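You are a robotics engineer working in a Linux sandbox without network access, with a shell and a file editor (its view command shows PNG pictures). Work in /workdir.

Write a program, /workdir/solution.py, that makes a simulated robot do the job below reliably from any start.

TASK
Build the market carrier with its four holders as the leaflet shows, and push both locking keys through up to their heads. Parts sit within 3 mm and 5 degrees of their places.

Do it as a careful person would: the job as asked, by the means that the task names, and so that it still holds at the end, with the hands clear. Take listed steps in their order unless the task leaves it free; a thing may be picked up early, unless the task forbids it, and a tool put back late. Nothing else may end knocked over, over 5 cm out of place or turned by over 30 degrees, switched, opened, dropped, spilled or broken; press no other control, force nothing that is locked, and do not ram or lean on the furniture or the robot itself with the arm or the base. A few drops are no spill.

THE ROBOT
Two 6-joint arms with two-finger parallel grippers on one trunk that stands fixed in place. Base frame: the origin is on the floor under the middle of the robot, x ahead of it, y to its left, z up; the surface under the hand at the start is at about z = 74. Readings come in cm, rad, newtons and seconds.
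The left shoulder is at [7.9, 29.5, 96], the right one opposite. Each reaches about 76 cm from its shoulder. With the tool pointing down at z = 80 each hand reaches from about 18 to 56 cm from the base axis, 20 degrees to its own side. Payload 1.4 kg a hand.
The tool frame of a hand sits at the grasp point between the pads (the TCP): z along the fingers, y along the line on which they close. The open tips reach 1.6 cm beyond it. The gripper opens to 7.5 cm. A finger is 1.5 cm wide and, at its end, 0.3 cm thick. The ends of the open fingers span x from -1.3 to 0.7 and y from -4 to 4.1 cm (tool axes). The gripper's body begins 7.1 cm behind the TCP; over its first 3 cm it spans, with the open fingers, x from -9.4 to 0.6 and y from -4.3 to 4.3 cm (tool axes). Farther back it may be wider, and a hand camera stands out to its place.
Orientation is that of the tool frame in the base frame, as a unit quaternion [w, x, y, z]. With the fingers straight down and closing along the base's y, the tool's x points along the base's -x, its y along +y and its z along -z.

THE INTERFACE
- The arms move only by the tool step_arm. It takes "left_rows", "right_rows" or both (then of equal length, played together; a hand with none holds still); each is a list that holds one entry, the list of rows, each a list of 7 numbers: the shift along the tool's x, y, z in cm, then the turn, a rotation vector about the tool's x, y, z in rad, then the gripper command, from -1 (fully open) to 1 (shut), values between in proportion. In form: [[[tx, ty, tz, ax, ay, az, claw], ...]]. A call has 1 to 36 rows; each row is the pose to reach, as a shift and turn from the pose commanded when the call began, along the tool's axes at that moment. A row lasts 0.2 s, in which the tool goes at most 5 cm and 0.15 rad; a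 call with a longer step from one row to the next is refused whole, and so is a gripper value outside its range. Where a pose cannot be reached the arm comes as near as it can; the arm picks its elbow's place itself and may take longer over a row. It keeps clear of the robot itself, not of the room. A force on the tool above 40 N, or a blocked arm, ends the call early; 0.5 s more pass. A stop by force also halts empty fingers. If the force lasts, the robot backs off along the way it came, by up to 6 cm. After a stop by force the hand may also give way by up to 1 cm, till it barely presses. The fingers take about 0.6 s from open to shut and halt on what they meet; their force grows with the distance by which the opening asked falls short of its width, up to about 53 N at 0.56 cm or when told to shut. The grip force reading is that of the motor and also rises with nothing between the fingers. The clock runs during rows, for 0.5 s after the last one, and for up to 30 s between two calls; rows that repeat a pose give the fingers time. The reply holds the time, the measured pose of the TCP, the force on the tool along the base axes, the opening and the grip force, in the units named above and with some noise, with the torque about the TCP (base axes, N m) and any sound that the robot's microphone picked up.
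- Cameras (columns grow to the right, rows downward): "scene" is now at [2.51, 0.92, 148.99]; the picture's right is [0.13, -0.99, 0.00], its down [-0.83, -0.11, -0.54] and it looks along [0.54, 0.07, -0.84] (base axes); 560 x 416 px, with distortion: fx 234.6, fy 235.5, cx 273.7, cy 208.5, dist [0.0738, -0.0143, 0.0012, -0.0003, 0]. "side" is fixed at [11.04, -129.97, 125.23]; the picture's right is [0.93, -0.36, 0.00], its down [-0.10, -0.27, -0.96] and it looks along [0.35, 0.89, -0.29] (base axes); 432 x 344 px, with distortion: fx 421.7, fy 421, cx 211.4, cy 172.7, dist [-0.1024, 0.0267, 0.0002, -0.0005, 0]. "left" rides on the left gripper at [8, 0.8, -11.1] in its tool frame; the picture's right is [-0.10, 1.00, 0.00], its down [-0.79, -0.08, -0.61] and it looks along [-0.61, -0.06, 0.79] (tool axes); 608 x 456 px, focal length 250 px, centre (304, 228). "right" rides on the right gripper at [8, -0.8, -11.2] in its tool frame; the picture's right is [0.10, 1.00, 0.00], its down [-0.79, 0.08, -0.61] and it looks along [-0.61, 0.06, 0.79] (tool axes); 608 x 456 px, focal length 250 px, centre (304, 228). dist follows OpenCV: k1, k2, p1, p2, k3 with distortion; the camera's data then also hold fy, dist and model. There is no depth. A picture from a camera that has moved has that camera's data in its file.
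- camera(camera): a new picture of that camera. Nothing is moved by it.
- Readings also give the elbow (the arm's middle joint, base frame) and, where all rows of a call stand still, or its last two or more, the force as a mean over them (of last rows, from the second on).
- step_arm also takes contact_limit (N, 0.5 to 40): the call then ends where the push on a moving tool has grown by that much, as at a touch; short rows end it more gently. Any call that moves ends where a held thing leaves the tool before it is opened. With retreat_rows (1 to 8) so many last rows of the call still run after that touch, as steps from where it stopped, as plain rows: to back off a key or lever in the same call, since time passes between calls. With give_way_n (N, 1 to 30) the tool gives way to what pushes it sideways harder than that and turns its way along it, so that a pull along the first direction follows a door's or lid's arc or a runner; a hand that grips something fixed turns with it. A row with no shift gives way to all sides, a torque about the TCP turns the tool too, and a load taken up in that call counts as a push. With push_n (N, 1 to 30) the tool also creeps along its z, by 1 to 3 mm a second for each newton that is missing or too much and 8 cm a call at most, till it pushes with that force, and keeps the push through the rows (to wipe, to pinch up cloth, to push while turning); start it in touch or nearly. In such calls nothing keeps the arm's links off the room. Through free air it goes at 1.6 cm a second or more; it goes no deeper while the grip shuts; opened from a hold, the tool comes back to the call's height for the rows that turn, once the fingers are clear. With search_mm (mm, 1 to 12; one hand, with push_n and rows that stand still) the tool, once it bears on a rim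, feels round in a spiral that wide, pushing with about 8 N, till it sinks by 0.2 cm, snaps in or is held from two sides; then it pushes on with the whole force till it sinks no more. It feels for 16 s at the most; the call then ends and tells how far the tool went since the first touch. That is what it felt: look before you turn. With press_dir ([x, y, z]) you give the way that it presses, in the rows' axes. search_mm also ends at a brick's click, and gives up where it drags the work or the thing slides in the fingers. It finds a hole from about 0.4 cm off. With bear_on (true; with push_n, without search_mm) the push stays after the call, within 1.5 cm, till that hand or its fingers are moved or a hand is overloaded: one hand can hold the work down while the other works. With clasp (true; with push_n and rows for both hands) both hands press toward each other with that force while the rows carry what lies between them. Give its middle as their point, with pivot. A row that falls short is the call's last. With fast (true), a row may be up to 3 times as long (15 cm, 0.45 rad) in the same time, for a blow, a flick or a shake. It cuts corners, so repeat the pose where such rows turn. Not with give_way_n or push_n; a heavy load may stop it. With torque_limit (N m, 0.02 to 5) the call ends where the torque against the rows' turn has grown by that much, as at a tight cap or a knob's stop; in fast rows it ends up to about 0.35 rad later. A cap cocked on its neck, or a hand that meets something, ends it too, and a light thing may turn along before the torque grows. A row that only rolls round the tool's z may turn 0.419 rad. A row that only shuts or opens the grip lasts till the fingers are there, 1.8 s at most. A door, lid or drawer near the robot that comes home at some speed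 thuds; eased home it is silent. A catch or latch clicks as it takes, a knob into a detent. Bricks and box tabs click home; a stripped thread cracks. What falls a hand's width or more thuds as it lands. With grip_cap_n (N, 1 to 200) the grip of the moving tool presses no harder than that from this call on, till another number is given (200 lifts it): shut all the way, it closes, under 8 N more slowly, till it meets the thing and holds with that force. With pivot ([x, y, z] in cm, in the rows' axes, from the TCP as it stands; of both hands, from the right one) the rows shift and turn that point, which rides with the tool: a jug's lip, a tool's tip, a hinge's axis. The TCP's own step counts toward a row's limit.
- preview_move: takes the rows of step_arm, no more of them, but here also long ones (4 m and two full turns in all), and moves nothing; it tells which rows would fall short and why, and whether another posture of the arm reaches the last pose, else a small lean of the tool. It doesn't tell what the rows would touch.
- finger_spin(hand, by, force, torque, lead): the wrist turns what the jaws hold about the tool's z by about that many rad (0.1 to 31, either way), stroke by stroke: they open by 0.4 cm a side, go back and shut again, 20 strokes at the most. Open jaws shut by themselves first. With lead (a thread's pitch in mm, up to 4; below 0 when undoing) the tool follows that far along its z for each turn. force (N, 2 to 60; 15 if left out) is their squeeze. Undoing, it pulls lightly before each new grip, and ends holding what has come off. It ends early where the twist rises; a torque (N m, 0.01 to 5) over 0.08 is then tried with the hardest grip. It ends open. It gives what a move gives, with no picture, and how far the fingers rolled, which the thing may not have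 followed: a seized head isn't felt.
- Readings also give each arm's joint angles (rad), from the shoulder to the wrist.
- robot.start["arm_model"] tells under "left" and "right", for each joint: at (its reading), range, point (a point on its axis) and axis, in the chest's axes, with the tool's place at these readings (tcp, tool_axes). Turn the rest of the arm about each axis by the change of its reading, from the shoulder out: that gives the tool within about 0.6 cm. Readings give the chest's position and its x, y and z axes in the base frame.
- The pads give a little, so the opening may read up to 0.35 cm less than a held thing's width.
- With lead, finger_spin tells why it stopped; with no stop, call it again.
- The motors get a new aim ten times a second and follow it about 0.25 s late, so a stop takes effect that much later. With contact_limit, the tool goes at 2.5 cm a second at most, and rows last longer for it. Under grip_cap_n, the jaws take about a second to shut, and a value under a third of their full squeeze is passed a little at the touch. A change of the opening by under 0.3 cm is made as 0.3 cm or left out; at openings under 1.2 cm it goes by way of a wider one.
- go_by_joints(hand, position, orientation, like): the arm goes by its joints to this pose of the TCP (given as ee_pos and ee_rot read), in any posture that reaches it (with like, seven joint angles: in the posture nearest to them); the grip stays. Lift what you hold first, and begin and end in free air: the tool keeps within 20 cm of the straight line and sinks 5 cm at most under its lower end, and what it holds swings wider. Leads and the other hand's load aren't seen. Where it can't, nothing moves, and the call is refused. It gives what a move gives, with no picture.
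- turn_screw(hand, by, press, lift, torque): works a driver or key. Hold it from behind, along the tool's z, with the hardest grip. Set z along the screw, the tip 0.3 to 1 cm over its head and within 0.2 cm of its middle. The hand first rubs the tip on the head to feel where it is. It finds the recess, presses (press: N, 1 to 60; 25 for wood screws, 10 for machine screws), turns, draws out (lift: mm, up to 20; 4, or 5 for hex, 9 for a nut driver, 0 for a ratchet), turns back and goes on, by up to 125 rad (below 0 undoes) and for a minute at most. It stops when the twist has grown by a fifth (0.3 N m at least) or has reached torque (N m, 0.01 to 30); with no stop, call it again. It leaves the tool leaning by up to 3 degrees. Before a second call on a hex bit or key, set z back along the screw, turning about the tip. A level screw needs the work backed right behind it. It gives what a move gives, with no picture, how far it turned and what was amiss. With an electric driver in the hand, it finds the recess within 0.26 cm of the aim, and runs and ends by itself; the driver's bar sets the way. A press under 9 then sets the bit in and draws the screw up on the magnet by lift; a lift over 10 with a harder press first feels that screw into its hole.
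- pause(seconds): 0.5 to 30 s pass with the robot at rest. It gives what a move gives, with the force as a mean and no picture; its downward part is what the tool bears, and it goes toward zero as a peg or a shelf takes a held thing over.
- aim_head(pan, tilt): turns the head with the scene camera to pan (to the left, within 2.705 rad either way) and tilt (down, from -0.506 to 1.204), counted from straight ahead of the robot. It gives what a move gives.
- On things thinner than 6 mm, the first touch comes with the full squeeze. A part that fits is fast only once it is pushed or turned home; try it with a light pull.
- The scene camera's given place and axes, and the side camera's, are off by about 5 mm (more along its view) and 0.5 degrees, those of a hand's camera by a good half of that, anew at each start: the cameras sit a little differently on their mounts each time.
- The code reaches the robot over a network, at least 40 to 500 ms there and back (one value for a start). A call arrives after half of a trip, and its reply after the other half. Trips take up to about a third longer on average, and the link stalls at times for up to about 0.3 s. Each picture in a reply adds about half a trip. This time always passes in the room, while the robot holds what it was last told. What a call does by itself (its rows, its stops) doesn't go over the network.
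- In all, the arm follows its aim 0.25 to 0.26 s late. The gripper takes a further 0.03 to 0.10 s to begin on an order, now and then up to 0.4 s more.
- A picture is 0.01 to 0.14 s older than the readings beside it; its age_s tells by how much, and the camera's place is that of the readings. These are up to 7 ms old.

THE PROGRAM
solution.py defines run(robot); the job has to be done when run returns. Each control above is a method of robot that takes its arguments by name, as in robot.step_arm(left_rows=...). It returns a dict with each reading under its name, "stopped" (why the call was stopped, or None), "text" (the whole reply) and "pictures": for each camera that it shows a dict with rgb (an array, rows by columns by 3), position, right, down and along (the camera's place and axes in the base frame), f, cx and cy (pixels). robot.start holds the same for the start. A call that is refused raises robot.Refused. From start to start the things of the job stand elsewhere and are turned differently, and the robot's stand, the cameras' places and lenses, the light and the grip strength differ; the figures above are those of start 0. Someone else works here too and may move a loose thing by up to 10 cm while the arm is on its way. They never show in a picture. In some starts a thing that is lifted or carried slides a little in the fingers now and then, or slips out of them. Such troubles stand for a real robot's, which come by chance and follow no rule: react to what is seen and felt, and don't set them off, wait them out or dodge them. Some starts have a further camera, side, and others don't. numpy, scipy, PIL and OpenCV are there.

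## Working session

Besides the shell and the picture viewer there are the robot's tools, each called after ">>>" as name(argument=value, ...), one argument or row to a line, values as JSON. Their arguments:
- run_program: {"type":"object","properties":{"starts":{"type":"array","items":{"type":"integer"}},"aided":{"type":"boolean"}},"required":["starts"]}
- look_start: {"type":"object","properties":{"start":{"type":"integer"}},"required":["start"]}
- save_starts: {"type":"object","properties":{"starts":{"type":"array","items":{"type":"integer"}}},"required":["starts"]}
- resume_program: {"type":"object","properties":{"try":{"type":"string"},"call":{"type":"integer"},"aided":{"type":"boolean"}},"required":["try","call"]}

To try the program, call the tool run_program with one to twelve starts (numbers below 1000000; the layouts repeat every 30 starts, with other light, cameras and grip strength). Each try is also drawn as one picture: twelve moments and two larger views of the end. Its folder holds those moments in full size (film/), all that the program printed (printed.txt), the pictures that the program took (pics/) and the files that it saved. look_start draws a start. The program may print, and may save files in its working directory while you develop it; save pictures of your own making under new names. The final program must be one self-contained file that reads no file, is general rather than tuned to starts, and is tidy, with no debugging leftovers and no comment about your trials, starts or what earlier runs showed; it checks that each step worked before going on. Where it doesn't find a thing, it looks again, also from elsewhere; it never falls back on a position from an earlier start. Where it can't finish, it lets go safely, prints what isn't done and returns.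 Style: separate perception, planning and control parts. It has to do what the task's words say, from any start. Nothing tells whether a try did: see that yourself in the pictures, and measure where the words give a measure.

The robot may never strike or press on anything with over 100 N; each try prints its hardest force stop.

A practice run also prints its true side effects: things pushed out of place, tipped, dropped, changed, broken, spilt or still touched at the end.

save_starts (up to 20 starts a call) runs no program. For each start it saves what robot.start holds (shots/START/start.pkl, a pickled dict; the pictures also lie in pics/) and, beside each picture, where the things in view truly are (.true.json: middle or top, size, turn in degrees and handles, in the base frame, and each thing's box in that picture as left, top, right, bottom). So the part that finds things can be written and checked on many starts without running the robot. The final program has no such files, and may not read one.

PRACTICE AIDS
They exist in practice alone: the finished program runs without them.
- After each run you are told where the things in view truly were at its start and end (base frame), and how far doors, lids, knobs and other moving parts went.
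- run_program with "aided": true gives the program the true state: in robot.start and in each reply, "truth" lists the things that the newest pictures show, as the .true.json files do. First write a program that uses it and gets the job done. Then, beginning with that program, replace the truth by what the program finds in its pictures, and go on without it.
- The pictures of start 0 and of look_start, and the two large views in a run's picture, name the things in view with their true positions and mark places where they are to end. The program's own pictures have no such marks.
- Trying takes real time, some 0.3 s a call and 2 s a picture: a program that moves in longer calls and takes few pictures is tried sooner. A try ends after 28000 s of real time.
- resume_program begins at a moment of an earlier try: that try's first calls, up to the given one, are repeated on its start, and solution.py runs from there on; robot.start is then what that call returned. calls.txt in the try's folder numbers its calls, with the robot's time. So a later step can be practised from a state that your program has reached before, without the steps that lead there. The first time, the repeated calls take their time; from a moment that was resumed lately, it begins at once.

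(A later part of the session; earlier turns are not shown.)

View /workdir/v/a.jpg

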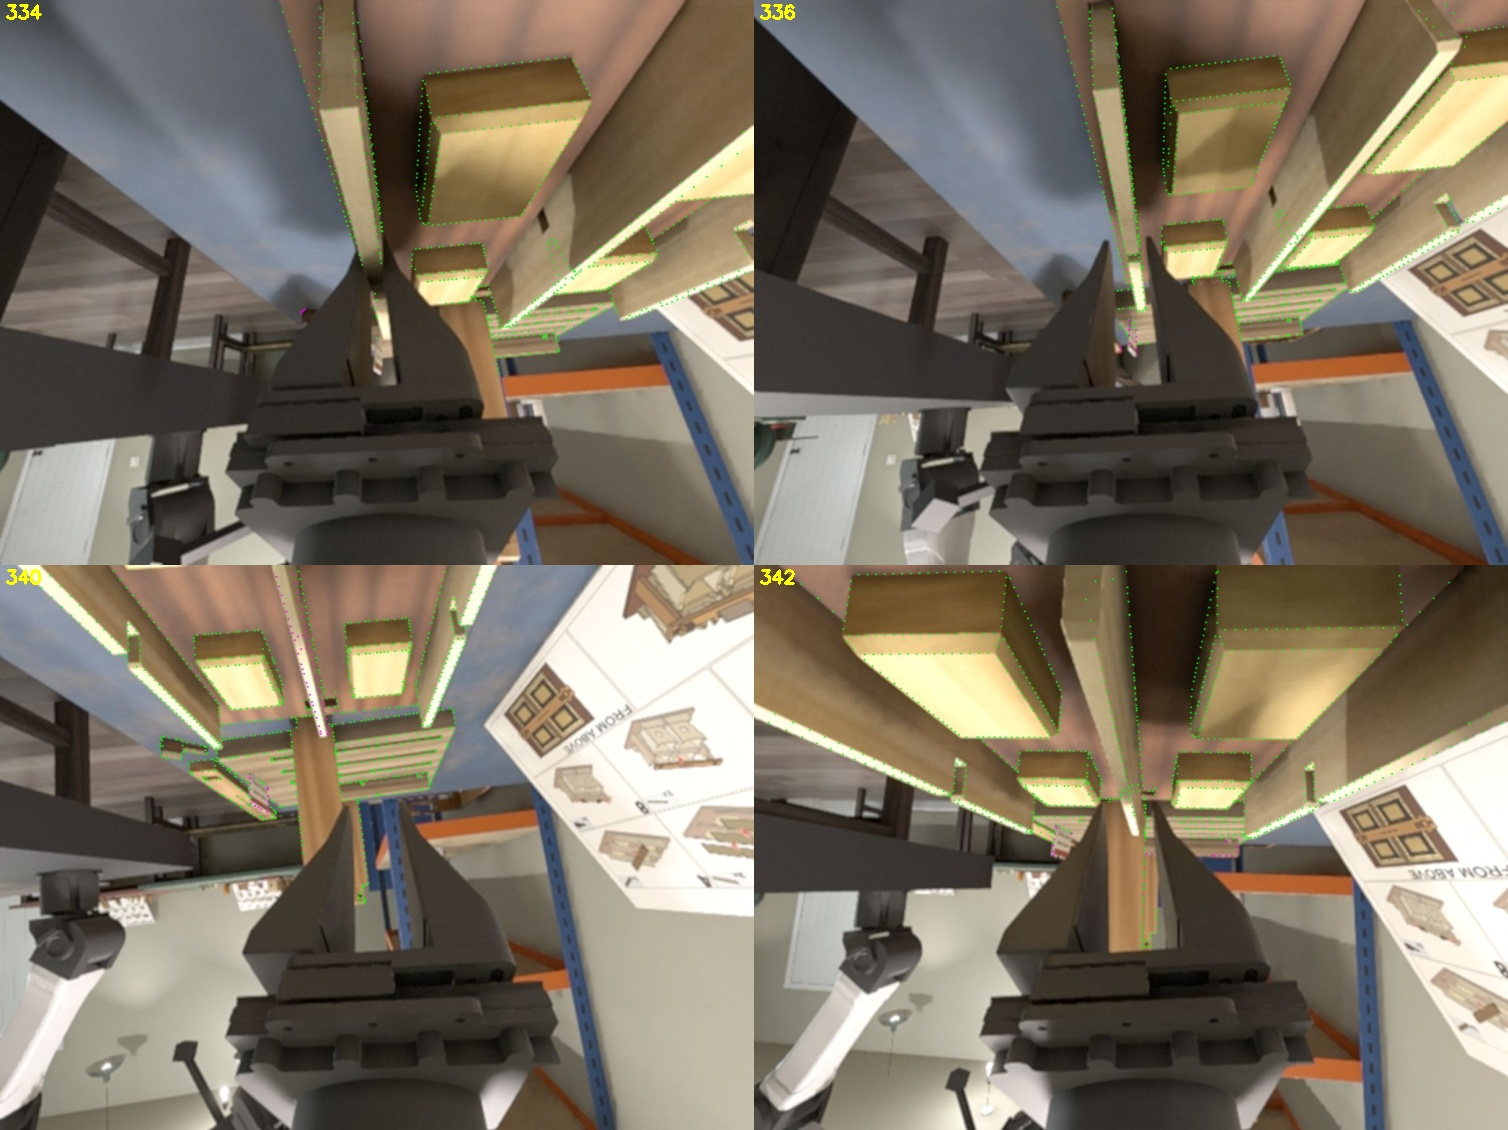

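```bash
cd /workdir && cat src/d0_vision.py; sed -n 120,190p src/c1_kit.py
```

```text
# ======================================================================================
# Perception: pictures and the fit of a shape's edges to them
# ======================================================================================

class Picture:
    """One picture, its lens, and how both arms stood: {hand: (angles, drive, gap)}."""

    BINS = 8

    def __init__(self, camera, data, postures):
        self.camera, self.postures = camera, postures
        self.rgb = np.asarray(data["rgb"])
        self.size = self.rgb.shape[1::-1]
        self.focal = float(data["f"]), float(data.get("fy", data["f"]))
        self.centre = float(data["cx"]) - 0.5, float(data["cy"]) - 0.5
        self.matrix = np.array([[self.focal[0], 0, self.centre[0]], [0, self.focal[1], self.centre[1]], [0, 0, 1]])
        self.lens = [float(k) for k in data.get("dist", [0] * 5)]
        left, _, right = np.linalg.svd(np.c_[data["right"], data["down"], data["along"]])
        self.pose = self.given = pose(left @ right, data["position"])

    def project(self, points):
        """Pixels of points in the camera's frame."""
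        scale = 1 / np.maximum(points[..., 2], 0.5)
        x, y = points[..., 0] * scale, points[..., 1] * scale
        if any(self.lens):
            k1, k2, p1, p2, _ = self.lens
            r2 = np.minimum(x * x + y * y, 3.0)
            gain = 1 + k1 * r2 + k2 * r2 * r2 + 2 * p1 * y + 2 * p2 * x
            x, y = x * gain + p2 * r2, y * gain + p1 * r2
        return np.stack([x * self.focal[0] + self.centre[0], y * self.focal[1] + self.centre[1]], -1)

    def rays(self, pixels):
        """Points at depth 1 that show at these pixels."""
        flat = cv2.undistortPoints(np.asarray(pixels, float).reshape(-1, 1, 2), self.matrix, np.array(self.lens))[:, 0]
        return np.c_[flat, np.ones(len(flat))]

    def within(self, pixels, border=4):
        x, y = pixels[..., 0], pixels[..., 1]
        return (x >= border) & (y >= border) & (x < self.size[0] - border) & (y < self.size[1] - border)

    def cells(self, pixels):
        """Rows and columns nearest to the pixels."""
        return tuple(np.clip((pixels[..., k] + 0.5).astype(np.int32), 0, self.size[k] - 1) for k in (1, 0))

    def colour(self):
        return self.rgb.astype(np.float32)

    def warmth(self):
        """Above about 0.1 on wood, and below about 0.04 on the table; glare counts as wood."""
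        soft = cv2.GaussianBlur(self.colour, (0, 0), 1.0)
        warmth = (soft[..., 0] - soft[..., 2]) / (soft[..., 0] + soft[..., 2] + 10)
        return np.where(soft[..., 0] > 200, np.maximum(warmth, 0.1), warmth)

    def edge_distances(self):
        """For each direction of an edge's normal, every pixel's distance from such an edge."""
        level = np.log(cv2.GaussianBlur(self.colour, (0, 0), 0.9) + 14)
        gx, gy = (cv2.Sobel(level, cv2.CV_32F, *axes, scale=0.125) for axes in ((1, 0), (0, 1)))
        xx, xy, yy = (gx * gx).sum(2), (gx * gy).sum(2), (gy * gy).sum(2)
        strength, angle = np.sqrt(xx + yy), 0.5 * np.arctan2(2 * xy, xx - yy)
        columns, rows = np.meshgrid(*map(np.arange, self.size))
        ridge = strength > 0.055
        for way in (-1, 1):
            ridge &= strength >= cv2.remap(strength, np.float32(columns + way * np.cos(angle)),
                                           np.float32(rows + way * np.sin(angle)), cv2.INTER_LINEAR)
        maps = [cv2.distanceTransform(np.uint8(~ridge | (np.abs(wrap(angle - k * np.pi / self.BINS, np.pi)) > 0.36)),
                                      cv2.DIST_L2, 3) for k in range(self.BINS)]
        return np.uint8(np.minimum(np.array(maps) * 8, 255))

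    def nearness(self, pixels, tangents, blur):
        """From 0 to 1: how near each pixel is to an edge that runs along its tangent."""
        bins = np.round(np.arctan2(tangents[..., 0], -tangents[..., 1]) * self.BINS / np.pi).astype(int) % self.BINS
        table = np.exp(-0.5 * (np.arange(256) / 8 / blur) ** 2)
        return table[self.edge_distances[(bins, *self.cells(pixels))]]

    def edge_offsets(self, pixels, normals, reach):
        """How far along its normal from each pixel an edge lies, and how clear (0 to 1) that is."""
        steps = np.arange(-reach - 1.5, reach + 1.6, 0.5)
        line = pixels[:, None] + steps[:, None] * normals[:, None]
        tangents = normals[:, None, ::-1] * (1, -1)
        profile = np.mean([cv2.remap(self.colour, np.float32(line + side * tangents), None, cv2.INTER_CUBIC,
                                     borderMode=cv2.BORDER_REPLICATE) for side in (-1.5, -0.5, 0.5, 1.5)], 0)
        slope = np.linalg.norm(profile[:, 2:] - profile[:, :-2], axis=2)
        contrast = (slope / (profile[:, 1:-1].mean(2) + 15))[:, 1:-1]
        before, here, after, steps = slope[:, :-2], slope[:, 1:-1], slope[:, 2:], steps[2:-2]
        merit = ((here > before) & (here >= after)) * np.minimum(contrast, 0.25) * np.exp(-1.4 * (steps / reach) ** 2)
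        best = np.arange(len(pixels)), merit.argmax(1)
        bend = np.minimum(before[best] - 2 * here[best] + after[best], -1e-6)
        offsets = steps[best[1]] + np.clip(0.25 * (before[best] - after[best]) / bend, -0.5, 0.5)
        return offsets, (merit[best] > 0) * np.clip((contrast[best] - 0.045) / 0.08, 0, 1)


def hidden(eye, points, screens):
    """Which points the screens, each (solid, pose, margin), hide from the eye."""
    out = np.zeros(len(points), bool)
    for solid, T, margin in screens:
        if out.all():
            break
        back = inverse(T)
        out[~out] = np.isfinite(solid.entry(apply(back, eye), apply(back, points[~out]), margin))
    return out


class Sight:
    """The edge points of a shape at pose T that a picture from a camera at pose C should show."""

    SPACING = 5.0

    def __init__(self, picture, C, shape, T, screens):
        self.picture, self.relative = picture, inverse(C) @ T
        self.points, self.directions = shape.edges, shape.directions
        pixels, tangents = self.traced(EYE)
        deep = apply(self.relative, self.points)[:, 2]
        chosen = np.flatnonzero(picture.within(pixels) & (deep > 2)
                                & (np.linalg.norm(tangents, axis=1) > 0.25 * picture.focal[0] / np.maximum(deep, 3)))
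        if len(chosen):
            chosen = chosen[~hidden(C[:3, 3], apply(T, self.points[chosen]), screens + [(shape, T, -0.01)])]
        lean = np.round(np.arctan2(tangents[chosen, 1], tangents[chosen, 0]) * 4 / np.pi) % 4
        cells = np.floor(pixels[chosen] / self.SPACING) @ (4, 4000) + lean
        chosen = chosen[np.unique(cells, return_index=True)[1]]
        self.points, self.directions = self.points[chosen], self.directions[chosen]
        self.inner = shape.inner[~hidden(C[:3, 3], apply(T, shape.inner), screens)] if len(chosen) else shape.inner[:0]

    def __len__(self):
        return len(self.points)

    def traced(self, motion, every=1):
        """Pixels and their tangents after one motion of the shape, or each of many."""
        T = self.relative @ motion
        points = self.points[::every]
        pixels = self.picture.project(apply(T, points))
        return pixels, (self.picture.project(apply(T, points + 0.1 * self.directions[::every])) - pixels) * 10

    def scales(self):
        """Pixels to a centimetre at each point."""
        return self.picture.focal[0] / np.maximum(apply(self.relative, self.points)[:, 2], 2)

    def flow(self, motion):
        """How the pixels (n, 2, 6) move with a small further motion of the shape."""
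        nudged = self.picture.project(apply(self.relative @ motion @ from_vector(1e-4 * np.eye(7, 6)), self.points))
        return np.moveaxis(nudged[:6] - nudged[6], 0, -1) * 1e4

    def likeness(self, motions, blur, every):
        pixels, tangents = self.traced(motions, every)
        return ((self.picture.nearness(pixels, tangents, blur) - 0.3) * self.picture.within(pixels)).sum(1)

    def measure(self, motion, reach):
        """Rows, offsets and weights of the equations that tie a further motion to the picture's edges."""
        pixels, tangents = self.traced(motion)
        normals = unit(tangents[:, ::-1] * (1, -1))
        offsets, weights = self.picture.edge_offsets(pixels, normals, reach)
        return np.einsum("ni,nij->nj", normals, self.flow(motion)), offsets, weights * self.picture.within(pixels)

    def bare(self, motion):
        """For the points inside the shape: whether the picture shows the table there instead."""
        points = apply(self.relative @ motion, self.inner)
        pixels = self.picture.project(points[points[:, 2] > 3])
        return self.picture.warmth[self.picture.cells(pixels[self.picture.within(pixels)])] < 0.04


class Fit:
    """The motion of a shape, likely under the covariance, that best lays its edges on those in the sights."""

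    PIXEL_NOISE, SHAPE_NOISE = 0.7, 0.05

    def __init__(self, sights, covariance, rng):
        self.sights, self.prior = sights, np.linalg.inv(covariance)
        self.count = sum(map(len, sights))
        fits = [self.refined(start) for start in self.starts(np.linalg.cholesky(covariance), rng)]
        _, self.motion, self.information, self.hits = max(fits, key=lambda fit: fit[0])
        self.surprise = self.motion @ self.prior @ self.motion
        self.share = self.hits / self.count
        bare = np.concatenate([s.bare(from_vector(self.motion)) for s in sights])
        self.bare = bare.sum() / (len(bare) + 2)

    def stands(self):
        """Whether the colours bear the fit out, or its edges leave no doubt; wood looks grey in a cold light."""
        return self.bare < 0.2 or self.share > 0.6 + 6 / self.count

    def starts(self, root, rng):
        """A few motions worth refining, from a random search that narrows down."""
        flow = np.vstack([s.flow(EYE).reshape(-1, 6) for s in self.sights]) @ root
        _, spreads, modes = np.linalg.svd(flow / np.sqrt(self.count), full_matrices=False)
        if spreads[0] < 0.9:
            return [np.zeros(6)]
        every, basis, free = self.count // 90 + 1, modes @ root.T, spreads > 0.4

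        def best(draws, blur, count):
            merit = sum(s.likeness(from_vector(draws @ basis), blur, every) for s in self.sights)
            ranked = draws[np.argsort((draws ** 2).sum(1) * 0.4 - merit)[:300]]
            kept = []
            while len(ranked) and len(kept) < count:
                kept.append(ranked[0])
                ranked = ranked[np.linalg.norm((ranked - ranked[0]) * spreads, axis=1) > 1.3 * blur]
            return np.array(kept)

        count = int(np.clip(8 * np.prod(np.maximum(1, 0.9 * spreads)), 60, 9000))
        draws = np.vstack([np.zeros(6), 1.25 * free * rng.normal(size=(count, 6))])
        draws = best(draws, 3.5 if count > 2000 else 2.2, 3 + count // 600)
        for step, blur in ((2.5, 2.2), (1.3, 1.5), (0.7, 1.2))[0 if count > 500 else 1:]:
            moves = free * np.minimum(0.6, step / (spreads + 1e-9)) * rng.normal(size=(len(draws), 50, 6))
            draws = best(np.vstack([draws, (draws[:, None] + moves).reshape(-1, 6)]), blur, max(2, len(draws) // 2))
        return draws[:3] @ basis

    def refined(self, motion):
        variances = self.PIXEL_NOISE ** 2 + np.concatenate([self.SHAPE_NOISE * s.scales() for s in self.sights]) ** 2
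        for reach in (3.0, 2.0, 1.5):
            T = from_vector(motion)
            rows, offsets, clear = map(np.concatenate, zip(*[s.measure(T, reach) for s in self.sights]))
            step = np.zeros(6)
            for width in (0.45 * reach, 0.35 * reach, 0.3 * reach):
                misses = offsets - rows @ step
                weighted = rows.T * clear / (1 + (misses / width) ** 2) / variances
                information = weighted @ rows
                step = np.linalg.solve(information + self.prior, weighted @ offsets - self.prior @ motion)
            motion = to_vector(T @ from_vector(step))
        hits = clear @ np.exp(-0.5 * ((offsets - rows @ step) / 0.7) ** 2)
        return hits - 0.4 * motion @ self.prior @ motion, motion, information, hits
        outlines += [[(k * s, z) for s, z in [(s0, z0), end(z0), end(z1), (s1, z1)]]
                     for k in (-1, 1) for s0, z0, s1, z1 in notches]
        for side, outline in itertools.product((-1, 1), outlines):
            corners = np.array([(side * (holder_half(z)[axis] - d), s, z) for s, z in outline for d in (0, wall)])
            pieces.append(corners[:, [axis, 1 - axis, 2]])
    return pieces


def upright_pieces():
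    tenon = carved((both(0.7), both(1.0), (19.0, 22.38)), [(both(1), both(0.44), both(0.45, 21.1))])
    return [cuboid(both(0.7), both(1.5), (0, 1.22)), cuboid(both(0.7), both(2.3), (1.22, 19.0)),
            *tenon, frustum((0.7, 1.0), 22.38, (0.5, 0.8), 22.7)]


def key_pieces():
    return [cuboid((-1.95, 0), both(0.8), (0, 1.8)), cuboid((0, 2.45), both(0.4), (0, 0.8)),
            np.vstack([cuboid([2.45], both(0.4), (0, 0.8)), cuboid([2.85], both(0.25), both(0.25, 0.4))])]


def bar_pieces():
    holes = [(both(0.755, i * MORTISE_U), both(1.05), (-1, 3)) for i in (-1, 1)]
    return carved((both(14.3), both(1.7), (0, 1.6)), holes + [(both(3.05), both(0.137), (0.6, 3))])


FLOOR = Shape(floor_pieces())
RACK = Shape(rack_pieces(), twins=(EYE,))
BLOCK = Shape([cuboid(both(1.5), both(1.5), (0, 1.0)), cuboid(both(2.65), both(2.2), (1.0, 2.84)),
               frustum((2.65, 2.2), 2.84, (2.4, 1.95), 3.2)], [ON_HEAD, ON_SIDE, ON_END])
LONG = Shape(carved((both(10.6), both(0.375), (0, 4.8)), [(both(0.45), both(1), (2.8, 6))]), [ON_SIDE, ON_HEAD])
CROSS = Shape(carved((both(10.7), both(0.37), (0, 4.0)),
                     [(both(0.45, k * GROOVE_V), both(1), (-1, 2.0)) for k in (-1, 0, 1)]), [ON_SIDE, ON_HEAD])
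HOLDER = Pierced(holder_pieces(), [turn(0, np.pi / 2 - 0.061), turn(1, np.pi / 2 - 0.081), ON_HEAD],
                 [span(-a, a, -b, b, z - 3.95, z) for z in (3.95, 7.9, 11.85, 15.8) for a, b in [holder_half(z)]])
UPRIGHT = Shape(upright_pieces(), [ON_END, ON_SIDE],
                [span(-0.7, 0.7, -2.3, 2.3, 0, 19.0), span(-0.7, 0.7, -1.0, 1.0, 19.0, 22.7)])
BAR = Shape(bar_pieces(), [ON_HEAD, ON_SIDE])
KEY = Shape(key_pieces(), [ON_SIDE, inverse(ON_SIDE), ON_HEAD, ON_END],
            [span(-1.95, 0, -0.8, 0.8, 0, 1.8), span(0, 2.85, -0.4, 0.4, 0, 0.8)], twins=(EYE,))
CARD = Shape([cuboid(both(3.0), both(0.1), (0, 5.0))], [ON_SIDE], twins=(EYE,))

TABLE_HALF = np.array([35.0, 55.0])
TABLE = Shape([cuboid(*map(both, TABLE_HALF), (-0.3, 0))])
LEAFLET = Shape([np.vstack([cuboid((x, x + 0.15), both(21.2), [z]) for x, z in ((0, 0.35), (15.1, 26.55))])],
                boxes=[(turn(1, 0.523, (7.9, 0, 13.3)), np.array([1.0, 22.0, 16.0])), span(5, 19, -22, 22, 0, 9)])

# What stands in the rack at the start, and where.
RACK_LOAD = [(CROSS, shift(0, 0, 1.0)), *[(LONG, shift(0, k * RACK_SLOT_STEP, 1.0)) for k in (1, 2, 3)],
             (CARD, turn(2, -np.pi / 2, RACK_CARD))]
FULL_RACK = Shape(RACK.pieces + [apply(T, c) for shape, T in RACK_LOAD[:4] for c in shape.pieces], twins=(EYE,))

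# The robot's own bulk.
TRUNK = [span(-16, 16.2, -42.5, 42.5, 79, 85.7), span(0, 12.5, 24, 36, 85, 101),
         span(0, 12.5, -36, -24, 85, 101), span(-5, 4, -4.5, 4.5, 85, 160)]
LIMB_BOXES = [[span(-5, 5, -5, 5, 0, 31.5)], [span(-10.5, -1.5, -4.6, 4.6, -3, 29)],
              [span(-10.5, 4, -4, 4, -3, 11.5)],
              [span(-9.6, 1, -6.5, 6.5, -11, -4), span(-4, 1, -5.3, 5.3, -4, 1.7),
               span(-7.6, -1.2, -3.2, 3.2, -17, -11), span(-1.2, 11.2, -2.2, 2.2, -14.4, -10)]]
TRUNK_SOLID = box_solid(TRUNK[:3])
LIMB_SOLIDS = [box_solid(boxes) for boxes in LIMB_BOXES[:3]]
PALM_SOLID = box_solid([span(-9.6, 0.8, -5.2, 5.2, -11, -6.4), LIMB_BOXES[3][2]])
CAMERA_SOLID = box_solid(LIMB_BOXES[3][3:])
FINGER_SOLIDS = {side: Solid([np.vstack([cuboid((back - 0.1, 0.65), (0, side * thick), [z + 0.2 * (z > 1.2) - 0.6 * (z < -6)])
                                         for z, back, thick in FINGER_OUTLINE[[i, j]]])
                              for i, j in ((0, 3), (3, 5), (5, 7), (7, 8))]) for side in (-1, 1)}
```

```bash
cd /workdir && cat src/d2_finder.py src/d3_stock.py
```

```text
# ======================================================================================
# Perception: finding parts whose places aren't known
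# ======================================================================================

class Outlook:
    """A picture made ready for a search: how deep it sees, and where it shows nothing but table."""

    CELL, FAR = 4, 160.0

    def __init__(self, scene, picture):
        self.picture, self.pose = picture, picture.pose
        self.screens = [s for group in scene.screens(picture).values() for s in group]
        grid = np.stack(np.meshgrid(*[np.arange(self.CELL / 2, n + self.CELL / 2, self.CELL) for n in picture.size]), -1)
        self.ends = apply(self.pose, picture.rays(grid) * self.FAR)
        self.depth = np.full(grid.shape[:2], self.FAR)
        self.cover(scene.robot_screens(picture))
        robot = cv2.dilate(np.uint8(self.depth < self.FAR), np.ones((3, 3)))
        robot = np.kron(robot, np.ones((self.CELL, self.CELL)))[:picture.size[1], :picture.size[0]] > 0
        self.bareness = cv2.distanceTransform(np.uint8((picture.warmth < 0.045) & ~robot), cv2.DIST_L2, 3)
        self.cover(scene.furniture + [(t.shape, scene.pose(t, picture.postures), 0.1) for t in scene.known()])

    def cover(self, screens):
        for solid, T, margin in screens:
            back = inverse(T)
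            entry = solid.entry(apply(back, self.pose[:3, 3]), apply(back, self.ends), margin)
            self.depth = np.minimum(self.depth, entry.reshape(self.depth.shape) * self.FAR)

    def locate(self, points):
        """Pixels and depths of points in the base frame, and whether the picture has them in sight."""
        back = np.float32(inverse(self.pose))
        local = (np.float32(points).reshape(-1, 3) @ back[:3, :3].T + back[:3, 3]).reshape(points.shape)
        pixels = self.picture.project(local)
        framed = self.picture.within(pixels) & (local[..., 2] > 3)
        rows, columns = self.picture.cells(pixels)
        return pixels, local[..., 2], framed, framed & (local[..., 2] < self.depth[rows // self.CELL, columns // self.CELL])


class Relief:
    """Points in space on which the hand cameras' pictures agree, found by laying them on one level plane after the other."""

    CELL, RISE, WINDOW = 0.14, 0.25, 2.2

    def __init__(self, outlooks, bounds):
        (x0, x1), (y0, y1) = bounds
        self.cells = np.float32(np.meshgrid(np.arange((x1 - x0) / self.CELL), np.arange((y1 - y0) / self.CELL)))
        self.views = [(outlook, self.maps(outlook)) for outlook in outlooks if outlook.picture.camera in SIDE]
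        best, heights = np.zeros((2, *self.cells.shape[1:]))
        for z in np.arange(TABLE_TOP - 0.25, TABLE_TOP + 26, self.RISE):
            agreement = self.agreement(np.array([[self.CELL, 0, x0], [0, self.CELL, y0], [0, 0, z], [0, 0, 1]]))
            best, heights = np.maximum(best, agreement), np.where(agreement > best, z, heights)
        points = np.stack([x0 + self.CELL * self.cells[0], y0 + self.CELL * self.cells[1], heights], -1)
        self.points = points[(best > 0.55) & (heights > TABLE_TOP + 0.4)]

    @staticmethod
    def maps(outlook):
        level = np.log(cv2.GaussianBlur(outlook.picture.colour, (0, 0), 0.6) + 14).mean(2)
        depth = np.kron(outlook.depth, np.ones((outlook.CELL, outlook.CELL)))[:len(level), :len(level[0])]
        return np.float32(np.dstack([level - cv2.GaussianBlur(level, (0, 0), 2.5), depth, outlook.bareness]))

    def agreement(self, plane):
        """The mean correlation of the pictures' textures on the plane; 0 where they look through it at the table."""
        total, energy, count, against = np.zeros((4, *self.cells.shape[1:]), np.float32)
        for outlook, maps in self.views:
            local = np.float32(inverse(outlook.pose) @ plane)[:3]
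            texture, depth, bareness = cv2.split(cv2.warpPerspective(maps, outlook.picture.matrix @ local, total.shape[::-1],
                                                                     flags=cv2.INTER_LINEAR | cv2.WARP_INVERSE_MAP))
            deep = local[2, 0] * self.cells[0] + local[2, 1] * self.cells[1] + local[2, 2]
            shown = (deep > 8) & (deep < np.minimum(depth + 1, 65))
            texture *= shown / np.sqrt(cv2.GaussianBlur(texture * texture, (0, 0), self.WINDOW) + 0.008 ** 2)
            total += texture
            energy += texture * texture
            count += shown
            against += shown & (bareness > 3)
        correlation = (total * total - energy) / np.maximum(count * (count - 1), 6)
        return cv2.GaussianBlur(correlation, (0, 0), self.WINDOW) * (against <= count // 6)

    def explain(self, solid, T):
        near = np.flatnonzero(np.linalg.norm(self.points - apply(T, solid.middle), axis=1) < solid.radius + 1)
        self.points = np.delete(self.points, near[solid.distance(apply(inverse(T), self.points[near])) < 0.55], 0)

    def heaps(self):
        """The largest groups of points that lie close together, thinned out."""
        points = self.points[np.unique(np.floor(self.points / 0.35), axis=0, return_index=True)[1]]
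        if not len(points):
            return []
        tree = cKDTree(points)
        labels = connected_components(tree.sparse_distance_matrix(tree, 1.6))[1]
        sizes = np.bincount(labels)
        return [points[labels == label] for label in np.argsort(-sizes)[:4] if sizes[label] >= 15]


GRAIN = 0.25
FLIPS = np.array([EYE, *(turn(axis, angle) for axis in range(3) for angle in np.arange(1, 4) * np.pi / 2)])


@functools.cache
def distance_field(shape):
    """The corner of a grid around the shape, and at each of its points the distance's slope and the distance."""
    corner = shape.low - 2.5
    grid = np.stack(np.meshgrid(*[np.arange(a, b + 2.5, GRAIN) for a, b in zip(corner, shape.high)], indexing="ij"), -1)
    distance = np.array([shape.distance(slab.reshape(-1, 3)).reshape(slab.shape[:2]) for slab in grid])
    return corner, np.float32(np.stack([*np.gradient(distance, GRAIN), distance], -1))


def surface_near(shape, points):
    """For points in the shape's frame: the normal of the surface next to each, and the distance from it."""
    corner, field = distance_field(shape)
    cells = np.clip(np.round((points - corner) / GRAIN).astype(int), 0, np.subtract(field.shape[:3], 1))
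    near = field[cells[..., 0], cells[..., 1], cells[..., 2]]
    return near[..., :3], near[..., 3] + (near[..., :3] * (points - corner - GRAIN * cells)).sum(-1)


def draped(shape, heap, rng, count=3000):
    """Poses at which the shape's upper side meets the heap of points, from random beginnings."""
    heap = heap[spread_out(heap, 120)]
    tilts = rng.normal(size=(count, 3)) * rng.choice((0.1, 0.35, 1.0), (count, 1))
    poses = (turn(2, rng.uniform(0, 2 * np.pi, count)) @ from_vector(np.c_[0 * tilts, tilts])
             @ rng.choice(shape.rests, count))
    poses[:, :3, 3] += rng.choice(heap, count) - (poses @ np.c_[rng.choice(shape.edges, count), np.ones(count)][..., None])[:, :3, 0]
    damping = np.diag(np.repeat((0.3, 0.1 * shape.radius ** 2), 3))
    for reach in (2.0, 2.0, 1.4, 1.0, 0.8, 0.6, 0.5, 0.45, 0.45):
        local = apply(inverse(poses), heap)
        normals, distances = surface_near(shape, local)
        weights = np.maximum(1 - (distances / reach) ** 2, 0) ** 2 * ((normals * poses[:, None, 2, :3]).sum(-1) > -0.45)
        rows = np.concatenate([normals, np.cross(local - shape.middle, normals)], -1)
        weighted = np.swapaxes(rows * weights[..., None], 1, 2)
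        steps = np.linalg.solve(weighted @ rows + damping, weighted @ distances[..., None])[..., 0]
        poses = poses @ shift(*shape.middle) @ from_vector(steps) @ shift(*-shape.middle)
        poses = poses[np.argsort(-weights.sum(1))[:max(600, int(0.8 * len(poses)))]]
    return poses


@functools.cache
def template(shape):
    """Some edge points of a shape, directions to see it from, and which points show from each."""
    chosen = spread_out(shape.edges, int(30 + 6 * shape.radius))
    sides = unit(np.random.default_rng(0).normal(size=(2000, 3)))
    sides = sides[spread_out(sides, 120)]
    shown = np.array([np.isinf(shape.entry(shape.middle + 60 * side, shape.edges[chosen])) for side in sides])
    return shape.edges[chosen], shape.directions[chosen], sides, shown


class Finder:
    """Searches some pictures for parts: by colour or relief first, then by edges, then by a close fit."""

    STEP = 0.6

    def __init__(self, scene, pictures, bounds, rejected=()):
        self.scene, self.bounds, self.rejected = scene, bounds, rejected
        self.outlooks = [Outlook(scene, picture) for picture in pictures]
        self.grid = np.stack(np.meshgrid(*[np.arange(a, b, self.STEP) for a, b in bounds], [0.0], indexing="ij"), -1)[:, :, 0]
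        self.layers = {}

    def admit(self, thing):
        """A thing that has just been found hides what is behind it."""
        screens = [(thing.shape, self.scene.pose(thing), -0.01)]
        for outlook in self.outlooks:
            outlook.cover(screens)
            outlook.screens += screens
        self.layers = {}

    def layer(self, height):
        """For the grid at about this height: the share of pictures that show unexplained wood; -inf where none can be."""
        index = round(height / self.STEP)
        if index not in self.layers:
            points = self.grid + UP * index * self.STEP
            framed, against, shown, support = np.zeros((4, *self.grid.shape[:2]))
            for outlook in self.outlooks:
                pixels, deep, inside, in_sight = outlook.locate(points)
                cells = outlook.picture.cells(pixels)
                framed += inside
                against += inside & (outlook.bareness[cells] > 1 + 0.7 * outlook.picture.focal[0] / np.maximum(deep, 3))
                shown += in_sight
                explained = outlook.depth[cells[0] // outlook.CELL, cells[1] // outlook.CELL] < outlook.FAR
                support += in_sight * np.clip((outlook.picture.warmth[cells] - 0.04) / 0.1, 0, 1) * (1 - 0.55 * explained)
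            possible = against <= framed // 6
            for thing in self.scene.known():
                local = apply(inverse(self.scene.pose(thing)), points[possible])
                possible[possible] = ((local < thing.shape.low + 0.5) | (local > thing.shape.high - 0.5)).any(1)
            self.layers[index] = np.where(possible, support / (shown + 0.5), -np.inf)
        return self.layers[index]

    def candidates(self, shape, rest):
        """Poses of the resting shape that the pictures' colours allow."""
        middle = apply(rest, shape.middle)
        rest = shift(-middle[0], -middle[1], TABLE_TOP) @ rest
        reach = np.linalg.norm(apply(rest, shape.corners)[:, :2], axis=1).max()
        sweep = np.pi if len(shape.twins) > 1 and abs(rest[2, 2]) > 0.99 else 2 * np.pi
        border, (rows, columns) = int(reach / self.STEP) + 2, self.grid.shape[:2]
        layers = [np.pad(self.layer(z), border, constant_values=-np.inf) for z in apply(rest, shape.inner)[:, 2]]
        turned = turn(2, np.linspace(0, sweep, int(sweep * reach / 0.8) + 1, endpoint=False)) @ rest
        offsets = np.round(apply(turned, shape.inner)[..., :2] / self.STEP).astype(int) + border
        merits = np.array([sum(layer[i:i + rows, j:j + columns] for layer, (i, j) in zip(layers, row)) for row in offsets])
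        best = np.argsort(-merits, None)[:min(8000, (merits > 0.3 * len(layers)).sum())]
        which, row, column = np.unravel_index(best, merits.shape)
        return turn(2, np.zeros(len(best)), self.grid[row, column]) @ turned[which]

    def relief(self):
        return Relief(self.outlooks, self.bounds)

    def solids(self):
        return [(t.shape, self.scene.pose(t)) for t in self.scene.known()] + [item[:2] for item in self.scene.furniture]

    def sunk(self, shape, poses):
        """How deep the shape at each pose would lie in the table or in a known thing."""
        points = apply(poses, np.vstack([shape.inner, shape.spheres[::2, :3]]))
        depths = TABLE_TOP - points[..., 2].min(1)
        for thing in self.scene.known():
            T = self.scene.pose(thing)
            near = np.linalg.norm(apply(poses, shape.middle) - apply(T, thing.shape.middle), axis=1) < shape.radius + thing.shape.radius
            if near.any():
                depths[near] = np.maximum(depths[near], -surface_near(thing.shape, apply(inverse(T), points[near]))[1].min(1))
        return depths

    def perches(self, shape):
        """Poses of the shape, in any attitude and on anything, that the relief and the pictures' edges suggest."""
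        for solid, T in self.solids():
            self.relief.explain(solid, T)
        rng, middle = self.scene.rng, shift(*shape.middle)
        poses = np.vstack([np.zeros((0, 4, 4))] + [draped(shape, heap, rng) for heap in self.relief.heaps()])
        for count, step in ((80, 0.45), (40, 0.3), (20, 0.2), (10, 0.12)):
            poses = poses[self.sunk(shape, poses) < 0.3 + step]
            poses = distinct(shape, poses[np.argsort(-self.likeness(shape, poses, 2))], 1.0, count)
            moves = np.vstack([FLIPS, from_vector(step * shape.wobble * rng.normal(size=(60, 6)))])
            poses = (poses[:, None] @ middle @ moves @ inverse(middle)).reshape(-1, 4, 4)
        return poses[self.sunk(shape, poses) < 0.45]

    def likeness(self, shape, poses, every):
        points, directions, sides, shown = template(shape)
        out = np.zeros(len(poses))
        for i in range(0, len(poses), 2000):
            T = poses[i:i + 2000]
            here, beyond = apply(T, points[::every]), apply(T, (points + 0.1 * directions)[::every])
            for outlook in self.outlooks:
                pixels, deep, _, in_sight = outlook.locate(here)
                tangents = outlook.locate(beyond)[0] - pixels
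                side = (apply(inverse(T), outlook.pose[:3, 3]) - shape.middle) @ sides.T
                near = outlook.picture.nearness(pixels, tangents, 2.0)
                out[i:i + 2000] += ((near - 0.35) * in_sight * shown[side.argmax(1), ::every]).sum(1)
        return out

    def fit(self, shape, T, spreads, own_axes=False):
        """The close fit of the shape near T, with these spreads along the base's axes or its own: (pose, fit)."""
        sights = [s for o in self.outlooks for s in [Sight(o.picture, o.pose, shape, T, o.screens)] if len(s) >= 6]
        if not sights:
            return T, None
        rows = adjoint(shift(*shape.middle) if own_axes else inverse(T) @ shift(*apply(T, shape.middle))) * spreads
        fit = Fit(sights, rows @ rows.T, self.scene.rng)
        return T @ from_vector(fit.motion), fit

    def ruled_out(self, shape, T):
        """Whether the shape at T would stand in another thing, or where it has turned out not to be."""
        return (any(solid.distance(apply(inverse(place) @ T, shape.inner)).min() < -0.15 for solid, place in self.solids())
                or any(other is shape and mismatch(shape, T, place) < 2 for other, place in self.rejected))

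    def judged(self, shape, poses, *freedom):
        """Yields (merit, pose) for those of the likeliest poses that stand a close fit."""
        likeness = self.likeness(shape, poses, 1)
        for start in distinct(shape, poses[np.argsort(-likeness)[:(likeness > 0).sum()]], 1.3, 6):
            T, fit = self.fit(shape, start, *freedom)
            if fit and fit.count >= 30 and fit.share > 0.55 and fit.stands() and not self.ruled_out(shape, T):
                yield fit.hits - 0.5 * fit.count, T

    def find(self, shape, anyhow=False):
        """Yields poses at which the pictures show the shape, standing or anyhow, the clearest first. Admit each before the next."""
        poses = np.vstack([self.candidates(shape, rest) for rest in (shape.rests if anyhow else shape.rests[:1])])
        poses = poses[np.argsort(-self.likeness(shape, poses, 3))[:1200]]
        while True:
            found = list(self.judged(shape, poses, np.array([0.35, 0.35, 0.08, 0.01, 0.01, 0.5 / shape.radius])))
            if anyhow:
                found += self.judged(shape, self.perches(shape), 0.15 * shape.wobble, True)
            if not found:
                return
            T = max(found, key=lambda item: item[0])[1]
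            yield T
            poses = poses[np.linalg.norm(apply(poses, shape.middle) - apply(T, shape.middle), axis=1) > 1.5]


def distinct(shape, poses, apart, count):
    """The first so many of the poses that are this far apart."""
    kept = np.zeros((0, 4, 4))
    while len(poses) and len(kept) < count:
        kept, poses = np.vstack([kept, poses[:1]]), poses[mismatch(shape, poses, poses[0]) > apart]
    return kept


def mismatch(shape, poses, T):
    """How far the shape's corners at the pose(s) lie from those at T or at its twin."""
    corners = cuboid(*np.c_[shape.low, shape.high])
    return np.min([np.linalg.norm(apply(poses, corners) - apply(T @ twin, corners), axis=-1).max(-1)
                   for twin in shape.twins], 0)
# ======================================================================================
# Perception: taking stock of the kit
# ======================================================================================

LOOSE_KIT = [("holder", HOLDER, 4), ("upright", UPRIGHT, 2), ("handle bar", BAR, 1),
             ("seat block", BLOCK, 4), ("locking key", KEY, 2)]
NAMES = {LONG: "long divider", CROSS: "cross divider", CARD: "stall card", RACK: "rack", FLOOR: "carrier floor",
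         **{shape: name for name, shape, _ in LOOSE_KIT}}
BY_SIZE = RACK, HOLDER, UPRIGHT, BAR, LONG, CROSS, BLOCK, CARD, KEY


class Stock:
    """The kit's parts in the scene, and the table and the leaflet as far as they are known."""

    def __init__(self, scene):
        self.scene = scene
        self.floor, self.rack = (scene.add(NAMES[shape], shape) for shape in (FLOOR, RACK))
        self.racked = [scene.add(NAMES[shape], shape) for shape, _ in RACK_LOAD]
        for name, shape, count in LOOSE_KIT:
            for _ in range(count):
                scene.add(name, shape)
        self.table = self.leaflet = None
        self.rejected = []

    def missing(self, shape=None):
        return [t for t in self.scene.things if not t.known and shape in (None, t.shape)]

    def reject(self, thing):
        """The thing is not where it seemed to be found."""
        self.rejected.append((thing.shape, self.scene.pose(thing)))
        thing.local = None

    def finder(self, pictures):
        middle = self.table if self.table is not None else self.scene.pose(self.floor)[:2, 3] + (8, -1)
        return Finder(self.scene, pictures, np.c_[middle - TABLE_HALF, middle + TABLE_HALF], self.rejected)

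    def find_floor(self, picture):
        for T in Finder(self.scene, [picture], ((15, 90), (-45, 45))).find(FLOOR):
            self.scene.put(self.floor, None, FLOOR.at_rest(T), lying(1.0, 0.03))
            self.scene.observe(picture)
            break
        return self.floor.known

    def find_furniture(self, pictures):
        """The table lies about the floor, and the leaflet stands behind it."""
        finder, (x, y) = self.finder(pictures), self.scene.pose(self.floor)[:2, 3]
        self.table = finder.fit(TABLE, shift(x + 8, y - 1, TABLE_TOP), np.array([2, 2, 0.1, 0.002, 0.002, 0.005]))[0][:2, 3]
        self.leaflet = finder.fit(LEAFLET, shift(x + 16.5, y, TABLE_TOP), np.array([2, 5, 0.3, 0.005, 0.02, 0.12]))[0]
        self.scene.furniture = [(LEAFLET, self.leaflet, 0.3)]

    def find_rack(self, finder):
        for T in finder.find(FULL_RACK):
            T = RACK.at_rest(T)
            self.scene.put(self.rack, None, T, lying(0.3, 0.02))
            for thing, (_, place) in zip(self.racked, RACK_LOAD):
                self.scene.put(thing, self.rack, T @ place, IN_RACK, T @ place)
            for thing in (self.rack, *self.racked):
                finder.admit(thing)
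            break

    def find_loose(self, finder, shape, anyhow):
        wanted = self.missing(shape)
        for thing, T in zip(wanted, finder.find(shape, anyhow) if wanted else ()):
            if anyhow and not shape.is_resting(T):
                self.scene.put(thing, None, T, 0.2 * shape.wobble, T @ shift(*shape.middle))
            else:
                self.scene.put(thing, None, shape.at_rest(T), lying(0.3, 0.3 / shape.radius))
            finder.admit(thing)

    def search(self, pictures, shapes=BY_SIZE, anyhow=True):
        """Find the missing parts of these shapes: those that stand on the table, or all however they lie."""
        shapes = [shape for shape in shapes if self.missing(shape)]
        finder = self.finder(pictures) if shapes else None
        for shape in shapes:
            if shape is RACK:
                self.find_rack(finder)
            elif self.rack.known or shape not in dict(RACK_LOAD):
                self.find_loose(finder, shape, anyhow)

    def take(self, pictures):
        """Find all parts, the large ones first: they bring the pictures into line for the small ones."""
        self.search(pictures, BY_SIZE[:4], anyhow=False)
        self.scene.review(pictures)
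        for shapes, anyhow in itertools.product((BY_SIZE[:4], BY_SIZE[4:]), (False, True)):
            self.search(pictures, shapes, anyhow)
        self.scene.review(pictures)
```

```bash
cd /workdir && cp -r src bak/src_032 && cat edit.py && cat src/c0_shape.py | sed -n 30,97p && sed -n 1,119p src/a_geometry.py | grep -A2 "^def " | grep -v '^--' | cut -c1-150
```

```text
def sub(p,*pairs):
    p='/workdir/src/'+p if not p.startswith('/') else p; s=open(p).read()
    for a,b in pairs:
        assert a in s,(p,a)
        s=s.replace(a,b)
    open(p,'w').write(s)
def between(p,a,b,new):
    p='/workdir/src/'+p if not p.startswith('/') else p; s=open(p).read(); i=s.index(a); j=s.index(b,i) if b else len(s)
    open(p,'w').write(s[:i]+new+s[j:])
                    pieces[-1][axis, 1 - end] = piece[axis, end] = hole[axis, end]
    return [cuboid(*piece) for piece in pieces]


def faces(corners):
    """Planes (normal, offset) of the corners' convex hull, with the normals pointing out."""
    planes = ConvexHull(corners).equations
    same = np.abs(planes[:, None] - planes).max(2) < 1e-4
    return planes[same.argmax(1) == np.arange(len(planes))]


class Solid:
    """A body made of convex pieces, each given by its corners."""

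    def __init__(self, pieces):
        self.pieces = pieces
        planes = [faces(corners) for corners in pieces]
        most = max(len(p) for p in planes)
        self.planes = np.array([np.resize(p, (most, 4)) for p in planes], np.float32)
        self.bounds = np.array([(corners.min(0), corners.max(0)) for corners in pieces])
        self.corners = np.vstack(pieces)
        self.low, self.high = self.corners.min(0), self.corners.max(0)
        self.middle = (self.low + self.high) / 2
        self.radius = np.linalg.norm(self.high - self.middle)

    def heights(self, points):
        return np.moveaxis(self.planes[..., :3] @ points.T.astype(np.float32), -1, 0) + self.planes[..., 3]

    def distance(self, points):
        """About how far the points lie outside; negative inside."""
        beyond = np.maximum(self.bounds[:, 0] - points[:, None], points[:, None] - self.bounds[:, 1])
        from_bounds = np.linalg.norm(np.maximum(beyond, 0), axis=2) + np.minimum(beyond.max(2), 0)
        return np.maximum(self.heights(points).max(2), from_bounds).min(1)

    def entry(self, eye, points, margin=-0.01):
        """The share of each way from the eye to a point at which it enters the grown body, or inf."""
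        rays = points - eye
        along = np.clip(rays @ (self.middle - eye) / (rays * rays).sum(1), 0, 1)
        near = np.linalg.norm(eye + along[:, None] * rays - self.middle, axis=1) < self.radius + 2 * abs(margin)
        out = np.full(len(points), np.inf)
        if near.any():
            first, last = self.heights(eye[None]) - margin, self.heights(points[near]) - margin
            rise = last - first
            crossing = -first / np.where(rise == 0, 1e-9, rise)
            enter = np.maximum(np.where(rise < 0, crossing, 0).max(2), 0)
            leave = np.minimum(np.where(rise >= 0, crossing, 1).min(2), 1)
            out[near] = np.where(enter < leave, enter, np.inf).min(1)
        return out

    def creases(self, step):
        """Points along the body's edges, and the edges' directions there."""
        points, directions = [], []
        for corners in self.pieces:
            planes = faces(corners)
            on = np.abs(corners @ planes[:, :3].T + planes[:, 3]) < 1e-3
            for i, j in itertools.combinations(range(len(corners)), 2):
                length = np.linalg.norm(corners[j] - corners[i])
                if (on[i] & on[j]).sum() >= 2 and length > 0.25:
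                    count = int(length / step) + 1
                    t = 0.5 + (np.arange(count) + 0.5 - count / 2) / count * (length - 0.15) / length
                    points.append(corners[i] + t[:, None] * (corners[j] - corners[i]))
                    directions.append(np.tile((corners[j] - corners[i]) / length, (count, 1)))
        points, directions = np.vstack(points), np.vstack(directions)
        across = unit(np.cross(directions, (0.31, 0.53, 0.79)))
        filled = np.mean([self.distance(points + 0.02 * (np.cos(a) * across + np.sin(a) * np.cross(directions, across))) < 0
                          for a in np.arange(36) * np.pi / 18], 0)
        keep = (np.abs(filled - 0.5) > 0.06) & (filled < 0.92)
        return points[keep], directions[keep]
def pose(rot=None, pos=(0, 0, 0)):
    out = np.eye(4)
    if rot is not None:
def shift(x=0.0, y=0.0, z=0.0):
    return pose(pos=(x, y, z))

def turn(axis, angle, pos=(0, 0, 0)):
    """Pose(s) at pos, turned by angle about coordinate axis 0, 1 or 2."""
    angle = np.asarray(angle, float)
def inverse(T):
    out = np.zeros_like(T)
    out[..., :3, :3] = np.swapaxes(T[..., :3, :3], -1, -2)
def apply(T, points):
    """Points (n, 3) moved by one pose or by each of a stack of poses."""
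    points = np.asarray(points, float)
def from_vector(v):
    """Pose(s) from a shift and a rotation vector."""
    v = np.asarray(v, float)
def to_vector(T):
    return np.concatenate([T[..., :3, 3], Rotation.from_matrix(T[..., :3, :3]).as_rotvec()], -1)

def separation(A, B):
    """Distance and angle between two poses."""
    v = to_vector(inverse(A) @ B)
def blend(A, B, t):
    return A @ from_vector(np.multiply.outer(t, to_vector(inverse(A) @ B)))

def lines(stops, step):
    """Poses about a step apart on straight lines through the stops, from beyond the first."""
    out = []
def adjoint(T):
    """Maps a small motion given in the axes of T to the outer frame."""
    out = np.zeros((6, 6))
def unit(v):
    v = np.asarray(v, float)
    return v / (np.linalg.norm(v, axis=-1, keepdims=True) + 1e-12)
def heading(T):
    return np.arctan2(T[1, 0], T[0, 0])

def wrap(angle, period=2 * np.pi):
    return (angle + period / 2) % period - period / 2
```

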